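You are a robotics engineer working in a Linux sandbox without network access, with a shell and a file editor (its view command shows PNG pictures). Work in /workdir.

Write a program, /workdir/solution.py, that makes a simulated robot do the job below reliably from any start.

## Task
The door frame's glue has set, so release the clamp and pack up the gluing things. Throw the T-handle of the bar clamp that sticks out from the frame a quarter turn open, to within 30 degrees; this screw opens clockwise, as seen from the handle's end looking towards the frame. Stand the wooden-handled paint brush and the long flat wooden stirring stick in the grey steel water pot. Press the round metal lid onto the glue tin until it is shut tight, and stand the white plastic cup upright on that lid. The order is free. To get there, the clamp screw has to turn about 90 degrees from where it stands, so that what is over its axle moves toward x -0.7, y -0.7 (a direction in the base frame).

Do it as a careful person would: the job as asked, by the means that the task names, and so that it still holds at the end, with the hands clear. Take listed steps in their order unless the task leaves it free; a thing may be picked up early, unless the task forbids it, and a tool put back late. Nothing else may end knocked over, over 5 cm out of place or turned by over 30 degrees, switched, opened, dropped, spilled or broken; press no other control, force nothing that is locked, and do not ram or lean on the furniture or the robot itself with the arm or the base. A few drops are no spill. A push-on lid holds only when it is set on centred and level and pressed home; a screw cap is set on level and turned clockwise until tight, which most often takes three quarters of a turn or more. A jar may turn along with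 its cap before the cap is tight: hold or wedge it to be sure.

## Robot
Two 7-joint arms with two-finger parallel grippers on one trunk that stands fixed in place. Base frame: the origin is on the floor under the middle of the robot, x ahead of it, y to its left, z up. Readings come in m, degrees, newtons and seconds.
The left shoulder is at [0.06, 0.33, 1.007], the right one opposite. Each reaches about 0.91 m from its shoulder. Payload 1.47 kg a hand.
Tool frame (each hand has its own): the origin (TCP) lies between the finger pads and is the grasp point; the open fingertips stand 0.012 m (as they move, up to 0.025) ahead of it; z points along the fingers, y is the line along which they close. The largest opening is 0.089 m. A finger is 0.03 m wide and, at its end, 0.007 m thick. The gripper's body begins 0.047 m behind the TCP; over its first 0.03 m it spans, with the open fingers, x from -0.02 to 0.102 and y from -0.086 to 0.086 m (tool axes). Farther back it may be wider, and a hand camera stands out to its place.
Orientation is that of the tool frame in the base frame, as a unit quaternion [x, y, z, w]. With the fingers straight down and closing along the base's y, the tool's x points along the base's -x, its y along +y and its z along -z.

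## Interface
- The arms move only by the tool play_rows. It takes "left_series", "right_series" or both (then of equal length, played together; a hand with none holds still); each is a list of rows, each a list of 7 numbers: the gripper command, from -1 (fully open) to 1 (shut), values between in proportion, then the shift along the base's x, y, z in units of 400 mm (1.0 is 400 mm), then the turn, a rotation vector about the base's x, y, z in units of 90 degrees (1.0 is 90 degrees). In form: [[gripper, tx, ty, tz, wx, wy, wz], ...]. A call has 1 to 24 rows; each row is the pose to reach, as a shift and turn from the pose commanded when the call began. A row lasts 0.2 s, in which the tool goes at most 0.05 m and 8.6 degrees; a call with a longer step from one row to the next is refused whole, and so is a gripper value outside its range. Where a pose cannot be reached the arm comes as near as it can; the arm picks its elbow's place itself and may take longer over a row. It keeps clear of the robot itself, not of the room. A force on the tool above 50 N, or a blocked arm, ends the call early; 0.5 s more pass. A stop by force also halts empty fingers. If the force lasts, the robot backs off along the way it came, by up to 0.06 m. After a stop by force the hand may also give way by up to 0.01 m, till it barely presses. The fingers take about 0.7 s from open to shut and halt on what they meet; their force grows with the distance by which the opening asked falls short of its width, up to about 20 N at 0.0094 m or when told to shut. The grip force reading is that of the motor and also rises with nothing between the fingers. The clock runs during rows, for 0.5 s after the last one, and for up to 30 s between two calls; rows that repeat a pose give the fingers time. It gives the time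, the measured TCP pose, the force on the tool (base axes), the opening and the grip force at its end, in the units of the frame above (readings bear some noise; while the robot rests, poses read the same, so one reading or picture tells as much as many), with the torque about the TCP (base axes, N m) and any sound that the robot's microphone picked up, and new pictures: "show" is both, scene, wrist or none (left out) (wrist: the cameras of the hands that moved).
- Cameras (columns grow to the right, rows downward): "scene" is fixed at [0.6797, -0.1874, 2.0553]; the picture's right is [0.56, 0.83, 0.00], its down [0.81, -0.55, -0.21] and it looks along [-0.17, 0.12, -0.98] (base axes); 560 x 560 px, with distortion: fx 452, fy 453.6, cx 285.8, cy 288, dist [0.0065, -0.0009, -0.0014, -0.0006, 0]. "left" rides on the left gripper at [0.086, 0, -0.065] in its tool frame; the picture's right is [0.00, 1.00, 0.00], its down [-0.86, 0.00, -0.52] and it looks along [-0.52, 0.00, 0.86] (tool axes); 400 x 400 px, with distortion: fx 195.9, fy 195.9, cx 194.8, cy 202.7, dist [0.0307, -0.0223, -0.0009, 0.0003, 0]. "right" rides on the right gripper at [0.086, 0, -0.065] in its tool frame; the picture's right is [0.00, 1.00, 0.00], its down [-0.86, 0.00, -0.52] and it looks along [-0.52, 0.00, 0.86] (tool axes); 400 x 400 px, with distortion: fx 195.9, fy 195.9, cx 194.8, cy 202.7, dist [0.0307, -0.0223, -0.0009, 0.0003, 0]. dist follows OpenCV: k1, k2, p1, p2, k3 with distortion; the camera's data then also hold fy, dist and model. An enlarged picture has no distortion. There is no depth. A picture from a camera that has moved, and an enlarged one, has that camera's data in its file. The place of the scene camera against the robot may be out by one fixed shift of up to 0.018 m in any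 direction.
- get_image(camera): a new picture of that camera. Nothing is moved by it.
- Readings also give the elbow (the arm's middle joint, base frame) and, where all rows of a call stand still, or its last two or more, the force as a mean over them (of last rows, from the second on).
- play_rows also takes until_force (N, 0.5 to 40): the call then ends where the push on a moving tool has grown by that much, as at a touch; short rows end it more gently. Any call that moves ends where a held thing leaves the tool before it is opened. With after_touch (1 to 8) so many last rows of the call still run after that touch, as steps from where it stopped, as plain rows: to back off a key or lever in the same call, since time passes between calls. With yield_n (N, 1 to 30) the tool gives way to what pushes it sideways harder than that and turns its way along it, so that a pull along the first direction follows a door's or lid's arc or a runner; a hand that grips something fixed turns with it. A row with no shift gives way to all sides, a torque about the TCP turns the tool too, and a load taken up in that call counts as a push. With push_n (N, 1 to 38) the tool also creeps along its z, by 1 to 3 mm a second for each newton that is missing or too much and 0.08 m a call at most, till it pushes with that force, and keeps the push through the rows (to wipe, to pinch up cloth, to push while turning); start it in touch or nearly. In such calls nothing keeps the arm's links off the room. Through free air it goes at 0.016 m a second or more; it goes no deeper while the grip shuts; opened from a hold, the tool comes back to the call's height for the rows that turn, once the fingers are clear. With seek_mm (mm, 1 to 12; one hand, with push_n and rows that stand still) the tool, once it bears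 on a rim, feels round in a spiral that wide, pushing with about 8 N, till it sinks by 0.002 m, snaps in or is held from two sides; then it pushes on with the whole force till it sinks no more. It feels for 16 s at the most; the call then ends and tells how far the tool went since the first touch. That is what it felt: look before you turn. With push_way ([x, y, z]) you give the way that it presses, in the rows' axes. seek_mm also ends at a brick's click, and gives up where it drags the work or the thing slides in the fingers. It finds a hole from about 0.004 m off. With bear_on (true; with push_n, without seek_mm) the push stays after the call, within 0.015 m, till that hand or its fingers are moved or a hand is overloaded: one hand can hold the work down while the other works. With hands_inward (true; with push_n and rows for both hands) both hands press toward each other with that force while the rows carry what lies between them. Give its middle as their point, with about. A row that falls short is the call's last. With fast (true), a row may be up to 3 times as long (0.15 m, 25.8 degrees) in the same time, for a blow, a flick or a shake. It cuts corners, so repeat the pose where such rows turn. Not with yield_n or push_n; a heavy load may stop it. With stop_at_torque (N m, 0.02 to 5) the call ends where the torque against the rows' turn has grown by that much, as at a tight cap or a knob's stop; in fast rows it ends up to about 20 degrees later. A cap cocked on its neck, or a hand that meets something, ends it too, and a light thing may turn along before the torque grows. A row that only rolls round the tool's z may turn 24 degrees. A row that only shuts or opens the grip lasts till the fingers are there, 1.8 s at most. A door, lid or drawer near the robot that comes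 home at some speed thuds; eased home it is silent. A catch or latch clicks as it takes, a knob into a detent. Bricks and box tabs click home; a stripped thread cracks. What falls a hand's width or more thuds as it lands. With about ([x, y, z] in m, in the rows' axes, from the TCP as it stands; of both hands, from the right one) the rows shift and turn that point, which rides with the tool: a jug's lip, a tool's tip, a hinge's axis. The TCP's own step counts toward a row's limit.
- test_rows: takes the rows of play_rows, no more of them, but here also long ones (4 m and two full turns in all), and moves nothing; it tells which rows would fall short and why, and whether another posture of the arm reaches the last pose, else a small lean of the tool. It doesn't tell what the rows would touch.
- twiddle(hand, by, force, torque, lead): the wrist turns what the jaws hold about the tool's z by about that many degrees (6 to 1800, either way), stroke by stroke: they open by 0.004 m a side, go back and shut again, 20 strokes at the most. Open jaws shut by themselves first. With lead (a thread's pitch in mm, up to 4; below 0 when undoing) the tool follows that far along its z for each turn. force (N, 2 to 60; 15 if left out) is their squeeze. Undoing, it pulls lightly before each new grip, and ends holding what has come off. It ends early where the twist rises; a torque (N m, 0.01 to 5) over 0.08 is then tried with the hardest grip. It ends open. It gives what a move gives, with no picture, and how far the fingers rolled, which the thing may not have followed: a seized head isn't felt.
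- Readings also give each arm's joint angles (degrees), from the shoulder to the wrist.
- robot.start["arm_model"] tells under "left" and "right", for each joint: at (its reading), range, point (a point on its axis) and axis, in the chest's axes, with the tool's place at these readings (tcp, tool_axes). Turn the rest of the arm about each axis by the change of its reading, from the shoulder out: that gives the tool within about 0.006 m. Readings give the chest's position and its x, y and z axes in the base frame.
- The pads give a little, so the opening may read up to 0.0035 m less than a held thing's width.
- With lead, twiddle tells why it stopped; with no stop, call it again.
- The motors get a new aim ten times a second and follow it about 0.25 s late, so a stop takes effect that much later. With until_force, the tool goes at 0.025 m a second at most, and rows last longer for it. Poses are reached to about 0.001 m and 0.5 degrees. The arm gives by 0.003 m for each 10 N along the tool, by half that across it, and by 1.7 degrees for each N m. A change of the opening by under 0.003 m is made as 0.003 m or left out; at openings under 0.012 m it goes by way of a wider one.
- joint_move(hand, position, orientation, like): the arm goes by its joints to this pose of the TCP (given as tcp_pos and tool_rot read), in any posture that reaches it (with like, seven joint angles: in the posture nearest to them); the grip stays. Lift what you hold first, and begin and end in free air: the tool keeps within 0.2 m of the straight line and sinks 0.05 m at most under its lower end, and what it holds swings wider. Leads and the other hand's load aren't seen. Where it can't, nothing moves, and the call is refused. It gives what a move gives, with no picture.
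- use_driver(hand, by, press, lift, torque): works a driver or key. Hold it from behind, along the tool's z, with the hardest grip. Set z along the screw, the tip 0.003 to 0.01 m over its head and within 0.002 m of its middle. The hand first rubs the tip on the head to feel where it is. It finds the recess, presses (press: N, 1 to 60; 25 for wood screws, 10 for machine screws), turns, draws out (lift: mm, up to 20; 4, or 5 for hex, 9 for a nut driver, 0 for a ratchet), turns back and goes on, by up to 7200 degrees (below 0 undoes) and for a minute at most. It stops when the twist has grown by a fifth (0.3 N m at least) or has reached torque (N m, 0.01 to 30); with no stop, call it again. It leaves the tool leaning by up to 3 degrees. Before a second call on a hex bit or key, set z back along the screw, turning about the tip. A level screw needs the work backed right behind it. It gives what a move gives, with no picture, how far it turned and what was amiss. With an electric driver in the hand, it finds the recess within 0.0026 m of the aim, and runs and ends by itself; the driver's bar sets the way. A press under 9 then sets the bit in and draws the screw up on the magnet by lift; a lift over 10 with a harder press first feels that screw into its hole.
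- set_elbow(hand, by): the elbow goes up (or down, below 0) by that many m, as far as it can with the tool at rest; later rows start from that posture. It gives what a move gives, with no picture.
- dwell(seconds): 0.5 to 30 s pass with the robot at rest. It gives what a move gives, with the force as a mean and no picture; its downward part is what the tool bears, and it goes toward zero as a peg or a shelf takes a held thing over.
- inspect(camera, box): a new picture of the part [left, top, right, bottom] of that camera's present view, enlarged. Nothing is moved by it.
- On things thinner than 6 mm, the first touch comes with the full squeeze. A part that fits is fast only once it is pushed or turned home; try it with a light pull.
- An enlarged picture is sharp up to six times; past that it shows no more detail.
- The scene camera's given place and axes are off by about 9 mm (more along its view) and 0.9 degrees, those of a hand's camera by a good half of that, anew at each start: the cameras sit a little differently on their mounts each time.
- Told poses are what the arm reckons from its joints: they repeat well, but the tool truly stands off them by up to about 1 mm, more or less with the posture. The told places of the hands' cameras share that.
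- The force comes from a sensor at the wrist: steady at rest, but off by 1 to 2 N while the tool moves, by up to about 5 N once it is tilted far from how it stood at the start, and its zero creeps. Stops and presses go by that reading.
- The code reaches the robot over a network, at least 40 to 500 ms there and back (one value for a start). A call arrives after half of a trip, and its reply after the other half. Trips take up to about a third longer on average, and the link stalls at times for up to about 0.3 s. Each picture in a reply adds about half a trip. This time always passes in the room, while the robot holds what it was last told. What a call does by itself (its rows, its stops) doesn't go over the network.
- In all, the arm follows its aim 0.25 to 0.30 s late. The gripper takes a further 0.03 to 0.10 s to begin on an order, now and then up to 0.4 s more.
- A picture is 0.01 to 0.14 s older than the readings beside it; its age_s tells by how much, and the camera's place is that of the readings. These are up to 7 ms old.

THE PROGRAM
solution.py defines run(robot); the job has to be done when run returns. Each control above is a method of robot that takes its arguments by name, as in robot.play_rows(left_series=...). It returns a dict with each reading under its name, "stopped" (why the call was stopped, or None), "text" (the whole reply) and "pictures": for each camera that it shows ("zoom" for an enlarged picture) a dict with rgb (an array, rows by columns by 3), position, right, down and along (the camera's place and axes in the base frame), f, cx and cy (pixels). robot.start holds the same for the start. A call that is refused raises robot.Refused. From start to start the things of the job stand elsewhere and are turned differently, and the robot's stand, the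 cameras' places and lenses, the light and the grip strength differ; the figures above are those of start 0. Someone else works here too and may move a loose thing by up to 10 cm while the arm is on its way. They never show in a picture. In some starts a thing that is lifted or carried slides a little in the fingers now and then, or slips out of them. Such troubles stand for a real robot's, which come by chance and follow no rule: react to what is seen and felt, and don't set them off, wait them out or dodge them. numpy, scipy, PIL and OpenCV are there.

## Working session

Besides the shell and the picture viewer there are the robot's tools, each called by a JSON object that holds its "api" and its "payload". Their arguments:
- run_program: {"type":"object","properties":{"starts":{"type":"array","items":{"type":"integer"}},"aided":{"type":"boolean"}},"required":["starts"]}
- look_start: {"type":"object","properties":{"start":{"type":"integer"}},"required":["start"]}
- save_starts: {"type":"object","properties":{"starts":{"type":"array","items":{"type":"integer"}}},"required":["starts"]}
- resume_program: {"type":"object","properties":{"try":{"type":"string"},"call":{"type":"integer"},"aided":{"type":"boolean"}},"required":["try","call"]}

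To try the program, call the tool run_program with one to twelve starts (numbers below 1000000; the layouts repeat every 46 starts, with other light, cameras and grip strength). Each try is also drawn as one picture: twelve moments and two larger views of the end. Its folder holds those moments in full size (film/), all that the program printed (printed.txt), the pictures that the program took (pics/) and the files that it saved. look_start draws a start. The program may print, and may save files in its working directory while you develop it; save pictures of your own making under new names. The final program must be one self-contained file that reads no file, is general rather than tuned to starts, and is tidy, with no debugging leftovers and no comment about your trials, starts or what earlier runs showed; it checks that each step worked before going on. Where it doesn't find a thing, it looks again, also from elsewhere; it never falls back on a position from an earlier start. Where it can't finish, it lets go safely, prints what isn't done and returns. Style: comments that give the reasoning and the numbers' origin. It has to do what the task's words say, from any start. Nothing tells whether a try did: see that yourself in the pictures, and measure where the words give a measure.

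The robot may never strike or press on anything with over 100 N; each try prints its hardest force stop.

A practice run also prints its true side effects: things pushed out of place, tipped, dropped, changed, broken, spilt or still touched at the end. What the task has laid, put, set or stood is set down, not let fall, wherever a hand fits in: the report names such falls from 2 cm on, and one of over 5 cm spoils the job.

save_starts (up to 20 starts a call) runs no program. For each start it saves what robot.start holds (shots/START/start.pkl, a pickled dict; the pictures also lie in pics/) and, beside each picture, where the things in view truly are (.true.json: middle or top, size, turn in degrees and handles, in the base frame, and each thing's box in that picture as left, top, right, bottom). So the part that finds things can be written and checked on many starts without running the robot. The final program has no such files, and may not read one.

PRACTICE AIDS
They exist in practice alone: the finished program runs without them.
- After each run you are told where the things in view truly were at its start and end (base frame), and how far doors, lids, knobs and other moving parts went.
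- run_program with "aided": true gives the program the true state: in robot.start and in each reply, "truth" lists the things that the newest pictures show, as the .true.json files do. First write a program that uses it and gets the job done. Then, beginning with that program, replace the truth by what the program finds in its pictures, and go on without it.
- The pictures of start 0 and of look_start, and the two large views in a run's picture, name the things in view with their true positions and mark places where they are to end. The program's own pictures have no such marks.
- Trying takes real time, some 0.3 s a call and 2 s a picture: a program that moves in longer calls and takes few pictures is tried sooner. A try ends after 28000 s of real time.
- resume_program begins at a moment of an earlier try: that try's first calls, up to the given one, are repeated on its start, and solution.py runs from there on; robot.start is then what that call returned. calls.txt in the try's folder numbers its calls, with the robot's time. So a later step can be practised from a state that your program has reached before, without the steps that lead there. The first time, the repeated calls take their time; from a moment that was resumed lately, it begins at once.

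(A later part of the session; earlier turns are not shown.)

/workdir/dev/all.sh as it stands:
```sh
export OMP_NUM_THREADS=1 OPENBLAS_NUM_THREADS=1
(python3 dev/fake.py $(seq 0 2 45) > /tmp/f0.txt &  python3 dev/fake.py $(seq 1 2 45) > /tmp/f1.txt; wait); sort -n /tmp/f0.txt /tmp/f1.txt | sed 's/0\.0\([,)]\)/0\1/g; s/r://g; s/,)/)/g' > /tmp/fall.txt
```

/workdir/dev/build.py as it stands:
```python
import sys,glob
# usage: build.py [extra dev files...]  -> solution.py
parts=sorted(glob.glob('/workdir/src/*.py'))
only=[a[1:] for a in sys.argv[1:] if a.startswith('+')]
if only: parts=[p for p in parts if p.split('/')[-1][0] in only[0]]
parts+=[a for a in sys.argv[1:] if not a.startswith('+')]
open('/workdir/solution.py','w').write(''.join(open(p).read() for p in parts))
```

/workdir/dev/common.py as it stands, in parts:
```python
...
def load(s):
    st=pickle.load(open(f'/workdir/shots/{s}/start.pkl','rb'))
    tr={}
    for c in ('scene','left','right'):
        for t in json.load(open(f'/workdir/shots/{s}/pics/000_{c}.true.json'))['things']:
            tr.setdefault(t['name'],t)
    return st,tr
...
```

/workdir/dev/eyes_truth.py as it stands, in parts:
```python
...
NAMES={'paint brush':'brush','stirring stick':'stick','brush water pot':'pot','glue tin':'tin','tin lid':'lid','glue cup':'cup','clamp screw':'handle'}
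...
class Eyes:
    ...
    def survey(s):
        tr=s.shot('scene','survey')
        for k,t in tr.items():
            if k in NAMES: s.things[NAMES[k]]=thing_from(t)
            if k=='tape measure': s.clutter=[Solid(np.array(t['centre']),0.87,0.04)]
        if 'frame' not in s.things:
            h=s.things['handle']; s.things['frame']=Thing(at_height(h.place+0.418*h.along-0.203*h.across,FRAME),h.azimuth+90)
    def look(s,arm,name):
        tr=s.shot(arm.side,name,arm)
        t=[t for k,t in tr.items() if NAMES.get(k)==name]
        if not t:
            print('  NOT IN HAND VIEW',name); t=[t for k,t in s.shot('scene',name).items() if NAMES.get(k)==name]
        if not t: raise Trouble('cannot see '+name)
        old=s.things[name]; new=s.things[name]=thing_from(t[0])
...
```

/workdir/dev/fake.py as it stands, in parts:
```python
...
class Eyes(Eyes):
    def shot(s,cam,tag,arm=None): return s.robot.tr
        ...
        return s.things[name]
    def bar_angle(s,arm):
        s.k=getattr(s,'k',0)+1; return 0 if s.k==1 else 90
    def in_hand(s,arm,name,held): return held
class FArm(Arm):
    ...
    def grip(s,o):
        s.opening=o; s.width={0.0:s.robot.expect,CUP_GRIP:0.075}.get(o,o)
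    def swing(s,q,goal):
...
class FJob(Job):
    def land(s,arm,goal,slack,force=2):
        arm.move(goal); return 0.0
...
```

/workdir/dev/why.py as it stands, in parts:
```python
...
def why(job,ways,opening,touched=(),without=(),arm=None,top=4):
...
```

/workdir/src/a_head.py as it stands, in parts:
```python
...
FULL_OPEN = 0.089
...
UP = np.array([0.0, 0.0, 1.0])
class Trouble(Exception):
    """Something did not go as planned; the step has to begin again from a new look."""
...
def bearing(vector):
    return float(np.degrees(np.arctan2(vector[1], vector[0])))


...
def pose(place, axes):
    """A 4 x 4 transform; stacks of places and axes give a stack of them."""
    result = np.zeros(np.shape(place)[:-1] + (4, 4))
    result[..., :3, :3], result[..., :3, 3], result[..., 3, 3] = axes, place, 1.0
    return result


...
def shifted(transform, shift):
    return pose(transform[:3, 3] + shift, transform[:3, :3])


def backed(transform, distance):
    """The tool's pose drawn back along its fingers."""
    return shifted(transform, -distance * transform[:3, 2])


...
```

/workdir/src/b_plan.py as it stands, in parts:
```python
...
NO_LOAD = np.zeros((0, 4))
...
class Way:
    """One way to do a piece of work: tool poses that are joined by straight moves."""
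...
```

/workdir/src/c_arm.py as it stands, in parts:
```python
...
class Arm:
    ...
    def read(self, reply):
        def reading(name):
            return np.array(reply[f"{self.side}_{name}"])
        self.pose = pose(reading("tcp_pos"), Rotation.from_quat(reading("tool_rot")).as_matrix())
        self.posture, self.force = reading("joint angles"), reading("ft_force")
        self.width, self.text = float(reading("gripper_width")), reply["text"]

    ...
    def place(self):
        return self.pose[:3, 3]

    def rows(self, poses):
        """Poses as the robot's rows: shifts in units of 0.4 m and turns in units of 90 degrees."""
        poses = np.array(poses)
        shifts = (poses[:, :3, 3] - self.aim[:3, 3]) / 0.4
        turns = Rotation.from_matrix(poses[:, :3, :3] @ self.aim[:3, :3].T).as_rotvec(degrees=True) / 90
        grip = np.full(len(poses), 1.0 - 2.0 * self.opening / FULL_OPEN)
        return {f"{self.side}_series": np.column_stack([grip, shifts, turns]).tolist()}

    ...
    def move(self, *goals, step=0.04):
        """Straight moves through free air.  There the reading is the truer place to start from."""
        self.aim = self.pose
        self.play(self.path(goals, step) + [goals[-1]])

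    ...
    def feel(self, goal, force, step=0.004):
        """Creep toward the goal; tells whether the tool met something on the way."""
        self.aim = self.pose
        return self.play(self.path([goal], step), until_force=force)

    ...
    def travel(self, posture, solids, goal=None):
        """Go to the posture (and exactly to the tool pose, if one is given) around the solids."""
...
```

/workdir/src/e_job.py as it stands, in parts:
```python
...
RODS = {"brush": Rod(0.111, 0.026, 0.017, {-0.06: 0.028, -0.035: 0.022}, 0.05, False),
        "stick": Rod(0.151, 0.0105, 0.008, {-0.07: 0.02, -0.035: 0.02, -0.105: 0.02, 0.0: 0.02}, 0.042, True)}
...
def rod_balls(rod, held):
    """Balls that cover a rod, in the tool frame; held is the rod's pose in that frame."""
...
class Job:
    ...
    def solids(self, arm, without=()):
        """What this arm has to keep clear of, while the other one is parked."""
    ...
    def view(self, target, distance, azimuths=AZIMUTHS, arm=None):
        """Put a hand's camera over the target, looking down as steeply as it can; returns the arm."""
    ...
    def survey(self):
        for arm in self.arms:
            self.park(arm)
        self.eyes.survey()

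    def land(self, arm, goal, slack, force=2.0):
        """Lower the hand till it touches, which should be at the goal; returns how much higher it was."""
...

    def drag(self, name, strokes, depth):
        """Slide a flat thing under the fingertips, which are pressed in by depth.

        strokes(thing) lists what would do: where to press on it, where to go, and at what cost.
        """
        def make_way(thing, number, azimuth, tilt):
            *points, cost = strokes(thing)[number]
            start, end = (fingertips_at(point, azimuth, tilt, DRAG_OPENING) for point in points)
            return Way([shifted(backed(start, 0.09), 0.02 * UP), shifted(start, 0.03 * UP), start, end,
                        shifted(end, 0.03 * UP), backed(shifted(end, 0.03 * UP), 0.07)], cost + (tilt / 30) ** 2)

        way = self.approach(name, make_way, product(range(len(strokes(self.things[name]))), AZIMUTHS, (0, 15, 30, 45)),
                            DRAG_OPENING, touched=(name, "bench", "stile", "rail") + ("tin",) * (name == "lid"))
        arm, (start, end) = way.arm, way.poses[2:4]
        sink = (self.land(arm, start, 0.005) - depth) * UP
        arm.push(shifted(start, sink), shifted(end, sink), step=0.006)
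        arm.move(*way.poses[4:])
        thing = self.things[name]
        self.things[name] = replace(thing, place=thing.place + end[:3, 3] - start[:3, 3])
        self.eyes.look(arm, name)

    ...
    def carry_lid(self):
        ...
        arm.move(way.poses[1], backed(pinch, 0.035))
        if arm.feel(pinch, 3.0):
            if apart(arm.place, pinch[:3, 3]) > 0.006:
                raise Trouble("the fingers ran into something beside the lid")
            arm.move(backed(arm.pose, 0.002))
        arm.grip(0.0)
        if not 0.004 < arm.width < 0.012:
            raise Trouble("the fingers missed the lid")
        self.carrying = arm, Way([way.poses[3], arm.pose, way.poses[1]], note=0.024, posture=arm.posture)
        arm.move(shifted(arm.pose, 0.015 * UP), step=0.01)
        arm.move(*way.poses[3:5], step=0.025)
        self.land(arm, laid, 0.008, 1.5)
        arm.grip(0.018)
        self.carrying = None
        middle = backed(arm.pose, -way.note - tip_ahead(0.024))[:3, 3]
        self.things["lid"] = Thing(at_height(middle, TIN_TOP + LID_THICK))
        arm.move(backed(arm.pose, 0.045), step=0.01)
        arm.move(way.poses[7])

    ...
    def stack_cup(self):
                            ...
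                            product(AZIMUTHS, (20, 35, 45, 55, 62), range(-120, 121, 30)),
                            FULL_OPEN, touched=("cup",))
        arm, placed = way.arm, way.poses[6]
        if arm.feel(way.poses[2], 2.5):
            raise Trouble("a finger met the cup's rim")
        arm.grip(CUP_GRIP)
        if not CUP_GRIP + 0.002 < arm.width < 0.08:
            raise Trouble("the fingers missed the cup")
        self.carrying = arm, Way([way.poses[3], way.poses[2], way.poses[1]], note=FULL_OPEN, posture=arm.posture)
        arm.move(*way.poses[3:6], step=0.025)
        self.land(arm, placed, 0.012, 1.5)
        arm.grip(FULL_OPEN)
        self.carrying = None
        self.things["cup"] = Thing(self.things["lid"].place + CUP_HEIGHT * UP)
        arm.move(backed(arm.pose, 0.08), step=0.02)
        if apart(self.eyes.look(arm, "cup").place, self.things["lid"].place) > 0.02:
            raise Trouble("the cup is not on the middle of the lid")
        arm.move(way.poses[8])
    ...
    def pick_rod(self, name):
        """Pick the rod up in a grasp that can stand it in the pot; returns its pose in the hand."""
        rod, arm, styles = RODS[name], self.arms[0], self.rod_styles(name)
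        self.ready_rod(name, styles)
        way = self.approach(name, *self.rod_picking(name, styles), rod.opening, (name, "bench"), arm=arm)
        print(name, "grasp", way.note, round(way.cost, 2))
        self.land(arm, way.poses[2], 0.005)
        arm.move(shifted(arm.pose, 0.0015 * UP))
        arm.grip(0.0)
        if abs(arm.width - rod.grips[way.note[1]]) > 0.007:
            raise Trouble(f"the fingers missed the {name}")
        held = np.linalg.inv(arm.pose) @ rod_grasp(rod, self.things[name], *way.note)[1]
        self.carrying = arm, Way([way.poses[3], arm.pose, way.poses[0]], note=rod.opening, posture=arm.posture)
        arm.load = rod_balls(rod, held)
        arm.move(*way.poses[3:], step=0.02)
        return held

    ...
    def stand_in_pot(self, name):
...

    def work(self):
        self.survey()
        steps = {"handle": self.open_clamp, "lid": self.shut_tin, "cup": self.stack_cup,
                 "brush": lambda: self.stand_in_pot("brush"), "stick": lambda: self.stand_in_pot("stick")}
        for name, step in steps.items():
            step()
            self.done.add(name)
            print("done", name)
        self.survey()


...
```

{"api": "run_program", "payload": {"starts": [0], "aided": true}}

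```text
start 0: the program ran to its end; ended at 246 s after 167 calls; force stops 0; side effects: none; picture: runs/016_start0/film.png
truly, at the start (base frame, m): clamp screw middle [0.495, 0.322, 0.824], turned to -0.0 degrees (shut -5400.0, open 1980.0); paint brush middle [0.546, -0.461, 0.808], turned -53.0 degrees; brush water pot middle [0.38, -0.27, 0.847], turned -37.0 degrees; glue tin middle [0.551, -0.158, 0.869], turned 52.0 degrees; stirring stick middle [0.785, -0.437, 0.804], turned 176.0 degrees; glue cup middle [0.773, -0.154, 0.838], turned 52.0 degrees; tin lid middle [0.665, -0.085, 0.847], turned 45.0 degrees; tape measure middle [0.354, -0.396, 0.833], turned 85.0 degrees
truly, at the end (base frame, m): clamp screw middle [0.496, 0.321, 0.824], turned to 89.8 degrees (shut -5400.0, open 1980.0); paint brush middle [0.38, -0.249, 0.908], turned -89.0 degrees; brush water pot middle [0.38, -0.27, 0.847], turned -37.0 degrees; glue tin middle [0.55, -0.158, 0.869], turned 52.0 degrees; stirring stick middle [0.378, -0.251, 0.949], turned 90.0 degrees; glue cup middle [0.551, -0.156, 0.98], turned 52.0 degrees; tin lid middle [0.55, -0.158, 0.938], turned 43.0 degrees
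truly, parts that move: clamp screw turns from -5400 (shut) to 1980 (open) degrees: -0 at the start, -0 to 89.8 on the way, 89.8 at the end; clamp jaw slides from -60 (shut) to 22 (open) mm: -0 at the start, -0 to 1 on the way, 1 at the end
  bar -0.0
  bar 89.8
done handle
  look lid [ 0.5249 -0.14    0.945 ] -> [ 0.526 -0.138  0.945] 0.0 tilt 0
  look lid [ 0.5553 -0.1615  0.945 ] -> [ 0.55  -0.157  0.943] 0.0 tilt 0
press [-0.9 -0.5  3.4] [0.  0.2 0. ] False
press [-1.  -0.1  7.3] [ 0.1  0.  -0.1] False
press [-1.  -0.8 10. ] [ 0.1  0.1 -0.2] False
press [-2.8 -1.4 14.5] [ 0.5  0.3 -0.3] False
press [-3.1 -1.1 17.3] [ 0.4  0.1 -0.4] False
press [-1.9 -1.  18.9] [ 0.1 -0.2 -0.8] False
press [-2.7 -1.3 22. ] [-0.5 -0.6 -1.5] True
before/after 0.000200000000000089 -0.0008999999999999009
done lid
done cup
brush grasp (1, -0.06, 30) 0.7
  held brush expected [ 0.5163 -0.4522  0.9168] true [0.516, -0.453, 0.917] tilt 0 yaw -53.0 z [0.908, 0.925] w 0.0289
brush side 260 0.43
  held brush expected [ 0.3696 -0.3298  1.0563] true [0.369, -0.329, 1.055] tilt 91 yaw 127.0 z [0.945, 1.165] w 0.0289
high -0.001160700039786966
done brush
stick grasp (-1, -0.07, 30) 0.55
  held stick expected [ 0.7553 -0.4326  0.9132] true [0.755, -0.432, 0.913] tilt 0 yaw 176.0 z [0.908, 0.918] w 0.0186
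stick side 260 0.48
  held stick expected [ 0.3663 -0.3479  1.0957] true [0.366, -0.348, 1.096] tilt 90 yaw -148.0 z [0.945, 1.247] w 0.0186
high -0.0010971554623675495
done stick
```

View /workdir/runs/016_start0/film.png

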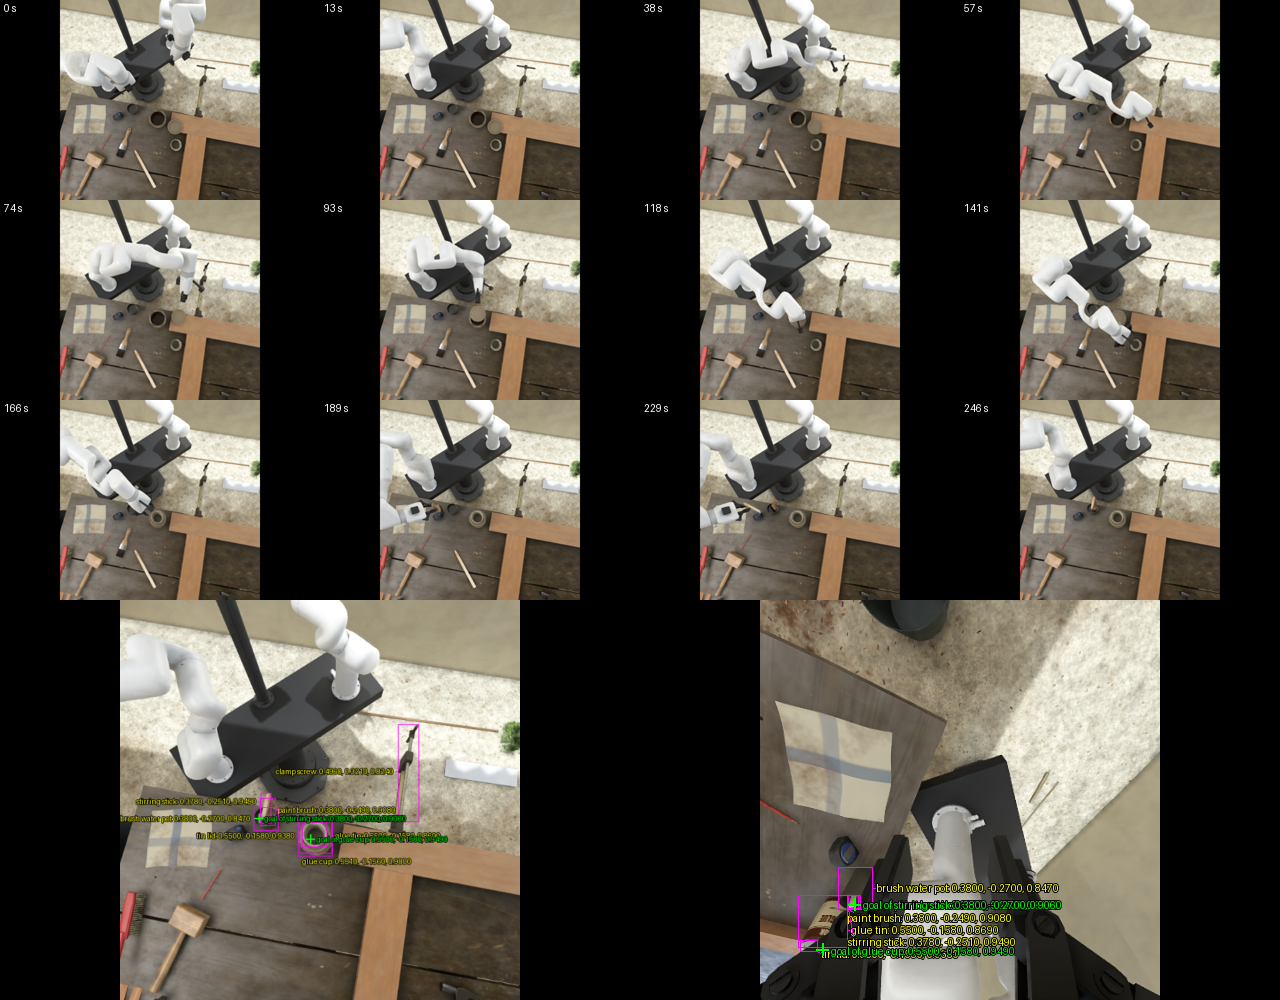

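```bash
cd /workdir; cp -r src src_v1; ls -la --time-style=full-iso runs/016_start0 | head -8;  ls -la --time-style=full-iso runs/016_start0 | tail -12
```

```text
total 19120
drwxr-xr-x  4 agent agent    4096 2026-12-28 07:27:53.568111085 +0000 .
drwxr-xr-x 15 agent agent    4096 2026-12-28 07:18:04.864086254 +0000 ..
-rw-r--r--  1 agent agent  942593 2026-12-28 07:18:22.234091683 +0000 L001_scene_survey.pkl
-rw-r--r--  1 agent agent  482175 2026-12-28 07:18:36.902266834 +0000 L002_right_handle.pkl
-rw-r--r--  1 agent agent  482185 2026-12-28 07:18:40.564102833 +0000 L003_right_handle.pkl
-rw-r--r--  1 agent agent  482182 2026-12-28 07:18:42.725517339 +0000 L004_right_bar.pkl
-rw-r--r--  1 agent agent  482182 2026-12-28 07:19:00.889084201 +0000 L005_right_bar.pkl
-rw-r--r--  1 agent agent  483359 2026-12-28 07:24:23.093572799 +0000 L027_right_stick.pkl
-rw-r--r--  1 agent agent  483364 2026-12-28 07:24:42.274223469 +0000 L028_right_held_stick.pkl
-rw-r--r--  1 agent agent  944164 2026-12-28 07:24:43.894356487 +0000 L029_scene_held_stick.pkl
-rw-r--r--  1 agent agent  483393 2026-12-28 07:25:01.347519981 +0000 L030_right_held_stick.pkl
-rw-r--r--  1 agent agent  944193 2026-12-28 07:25:02.771051319 +0000 L031_scene_held_stick.pkl
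-rw-r--r--  1 agent agent  944053 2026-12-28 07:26:05.755382059 +0000 L032_scene_survey.pkl
-rw-r--r--  1 agent agent    3530 1970-01-01 00:00:00.000000000 +0000 calls.txt
drwxr-xr-x  2 agent agent    4096 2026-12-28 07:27:53.552111084 +0000 film
-rw-r--r--  1 agent agent 1238721 1970-01-01 00:00:00.000000000 +0000 film.png
drwxr-xr-x  2 agent agent    4096 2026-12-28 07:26:05.732009622 +0000 pics
-rw-r--r--  1 agent agent    1235 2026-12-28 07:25:50.676105901 +0000 printed.txt
-rw-r--r--  1 agent agent   53006 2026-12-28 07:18:04.869053972 +0000 solution.py
```

```bash
cd /workdir; python3 - <<'EOF'
s=open('src/e_job.py').read()
a=s.index('    def work(self):'); 
s=s[:a]+'''    def withdraw(self, arm):
        """Draw the hand back from whatever it is at: along the fingers, then up, as far as the arm can."""
        for goal in (backed(arm.pose, 0.05), shifted(backed(arm.pose, 0.06), 0.07 * UP)):
            try:
                arm.move(goal, step=0.02)
            except Trouble:
                pass

    def put_back(self):
        """Set what is still in the hand down where it was taken from, and let go."""
        (arm, way), self.carrying = self.carrying, None
        if arm.holds():
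            try:
                arm.move(shifted(arm.pose, np.clip(1.12 - arm.place[2], 0.0, 0.13) * UP), step=0.02)
                arm.travel(way.posture, self.solids(arm, RODS), way.poses[0])
                arm.feel(shifted(way.poses[1], -0.005 * UP), 2.0)
            except Trouble as trouble:
                print(f"  could not put it back: {trouble}")
        arm.load = NO_LOAD
        arm.grip(way.note)

    def recover(self):
        if self.carrying:
            self.put_back()
        for arm in self.arms:
            if not arm.parked:
                if arm.holds():
                    arm.grip(min(arm.width + 0.015, FULL_OPEN))
                self.withdraw(arm)
        self.survey()

    def work(self):
        self.survey()
        self.calibrate()
        steps = {"handle": self.open_clamp, "lid": self.shut_tin, "cup": self.stack_cup,
                 "brush": lambda: self.stand_in_pot("brush"), "stick": lambda: self.stand_in_pot("stick")}
        for name, step in steps.items():
            for _ in range(3):
                try:
                    step()
                    self.done.add(name)
                    print("done", name)
                    break
                except Trouble as trouble:
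                    print(f"{name}: {trouble}")
                    self.recover()
        self.survey()

    def calibrate(self):
        """Look at tin and lid from three sides and two heights, to learn how the cameras really sit."""
        arm = self.arms[0]
        middle = (self.things["tin"].place + self.things["lid"].place) / 2
        outward = bearing(middle - arm.chain.shoulder)
        for side, distance in ((-90, 0.26), (0, 0.36), (90, 0.26)):
            self.view(middle, distance, outward + side + np.array([0, -20, 20]), arm)
            self.eyes.take_in(arm)


def run(robot):
    Job(robot).work()
'''
s=s.replace('''        self.carrying = arm, Way([way.poses[3], arm.pose, way.poses[1]], note=0.024, posture=arm.posture)
        arm.move(shifted(arm.pose, 0.015 * UP), step=0.01)
''','''        self.lift(arm, 0.015, 0.024)
''').replace('''        self.carrying = arm, Way([way.poses[3], way.poses[2], way.poses[1]], note=FULL_OPEN, posture=arm.posture)
        arm.move(*way.poses[3:6], step=0.025)''','''        self.lift(arm, 0.03, FULL_OPEN)
        arm.move(*way.poses[4:6], step=0.025)''').replace('''        self.carrying = arm, Way([way.poses[3], arm.pose, way.poses[0]], note=rod.opening, posture=arm.posture)
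        arm.load = rod_balls(rod, held)
        arm.move(*way.poses[3:], step=0.02)''','''        self.lift(arm, 0.04, rod.opening)
        arm.load = rod_balls(rod, held)
        arm.move(way.poses[4], step=0.02)''')
s=s.replace('''    def drag(self, name, strokes''','''    def lift(self, arm, height, opening):
        """Lift what has been gripped, noting how to put it back should the rest go wrong."""
        way = Way([shifted(arm.pose, height * UP), arm.pose], note=opening, posture=arm.posture)
        self.carrying = arm, way
        arm.move(way.poses[0], step=0.01)
        way.posture = arm.posture
        if not arm.holds():
            raise Trouble("it slipped out of the fingers")

    def drag(self, name, strokes''')
open('src/e_job.py','w').write(s)
s=open('src/c_arm.py').read()
s=s.replace('''    def rows(self, poses):''','''    def holds(self):
        """Whether something keeps the fingers from shutting as far as they were told."""
        return self.width > self.opening + 0.0025

    def rows(self, poses):''')
open('src/c_arm.py','w').write(s)
s=open('dev/eyes_truth.py').read()
s=s.replace("    def bar_angle","    def take_in(s,arm): s.shot(arm.side,'cal',arm)\n    def bar_angle")
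s=s.replace("        if 'frame' not in s.things:","""        if 'frame' not in s.things:
            c=pickle.load(open('L%03d_scene_survey.pkl'%s.n,'rb'))['pic'] if s.n else None
            for k,t in (tr.items() if s.n else ()):
                if k in NAMES:
                    d=s.things[NAMES[k]].place-c['position']; u=c['cx']+c['f']*(d@c['right'])/(d@c['along']); v=c['cy']+c['f']*(d@c['down'])/(d@c['along'])
                    h=int(c['f']*(0.19 if NAMES[k] in('stick','brush') else 0.12)/(d@c['along'])); u=np.clip(u,h,560-h); v=np.clip(v,h,560-h)
                    z=s.robot.inspect(camera='scene',box=[int(u-h),int(v-h),int(u+h),int(v+h)])['pictures']['zoom']
                    pickle.dump(dict(pic=z,all=dict(s.raw),cam='scene',tag=NAMES[k]),open('Z_%s.pkl'%NAMES[k],'wb'))""")
open('dev/eyes_truth.py','w').write(s)
EOF
cat > dev/spy.py <<'EOF'

class Spy:
    """dev only: logs what the truth says after each call"""
    def __init__(s,robot):
        s._r=robot; s.start=robot.start; s.Refused=robot.Refused; s.last={}; s.rel={}; s.n=0; s.tool=None; s.w=0.089
    def __getattr__(s,name):
        f=getattr(s._r,name)
        def call(**kw):
            s.n+=1
            try: r=f(**kw)
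            except s.Refused as e:
                print('  #%d %s REFUSED %s'%(s.n,name,str(e)[:200])); raise
            if 'right_tcp_pos' in r:
                s.tool=pose(np.array(r['right_tcp_pos']),Rotation.from_quat(r['right_tool_rot']).as_matrix()); s.w=r['right_gripper_width']; s.gf=r['right_grip_force']
            if name in('play_rows','joint_move','test_rows','dwell'):
                ex=[l[:170] for l in r['text'].split('\n') if not l.startswith(('left_','right_','chest','time','every row','truth')) and 'joints allow' not in l and 'changed by as much' not in l]
                if ex: print('  #%d %s'%(s.n,name),ex)
            for t in r.get('truth',[]) if s.tool is not None else []:
                n=t['name']; c=np.array(t['centre'],float); rel=s.tool[:3,:3].T@(c-s.tool[:3,3])
                if n in s.last and n not in('clamp screw','clamp jaw'):
                    d=np.linalg.norm(c-s.last[n][0]); dr=np.linalg.norm(rel-s.last[n][1])
                    if d>0.003 and dr>0.003 and s.last[n][2]>=s.n-4 or d>0.003 and s.gf<3 and dr>0.003:
                        print('  #%d(%d) %s MOVED'%(s.n,s.last[n][2],name),n,s.last[n][0],'->',c,'rel',s.last[n][1].round(3),'->',rel.round(3),'tilt',t.get('tilt'),'yaw',t.get('yaw'),'w',s.w)
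                s.last[n]=(c,rel,s.n)
            return r
        return call
_run=run
def run(robot): _run(Spy(robot))
EOF
sed -i 's/    def in_hand(s,arm,name,held): return held/    def in_hand(s,arm,name,held): return held\n    def take_in(s,arm): pass/; s/s.width={0.0:s.robot.expect,CUP_GRIP:0.075}.get(o,o)/s.width={0.0:s.robot.expect,CUP_GRIP:0.075}.get(o,o)/' dev/fake.py
python3 - <<'EOF'
s=open('/workdir/dev/fake.py').read()
s=s.replace("    def land(s,arm","    def recover(s): raise\n    def land(s,arm")
open('/workdir/dev/fake.py','w').write(s)
EOF
bash dev/all.sh; grep -c " ok " /tmp/fall.txt; grep FAIL /tmp/fall.txt | cut -c1-200; head -3 /tmp/fall.txt | cut -c1-100; python3 dev/build.py +abce dev/eyes_truth.py dev/spy.py
```

```text
46
0 ok 6s 1828 0.6 0.2 0.4 2.5(30,-15,90) 0.9(0,0,0) 0.1(0,0,0) 0.6(0.03) 0.3(0,340,0) 0.0(340) 0.7(20
1 ok 6s 1568 0.6 0.2 0.4 0.6(30,0,-90) 0.6(0,20,15) 0.3(0,20,15) 0.6(0.03) 0.3(0,140,0) 0.0(140) 0.7
2 ok 6s 1613 0.5 0.2 0.4 0.6(30,0,-90) 0.4(0,320,0) 0.0(0,320,0) 0.8(0.03) 0.3(0,100,0) 0.0(100) 1.1
```

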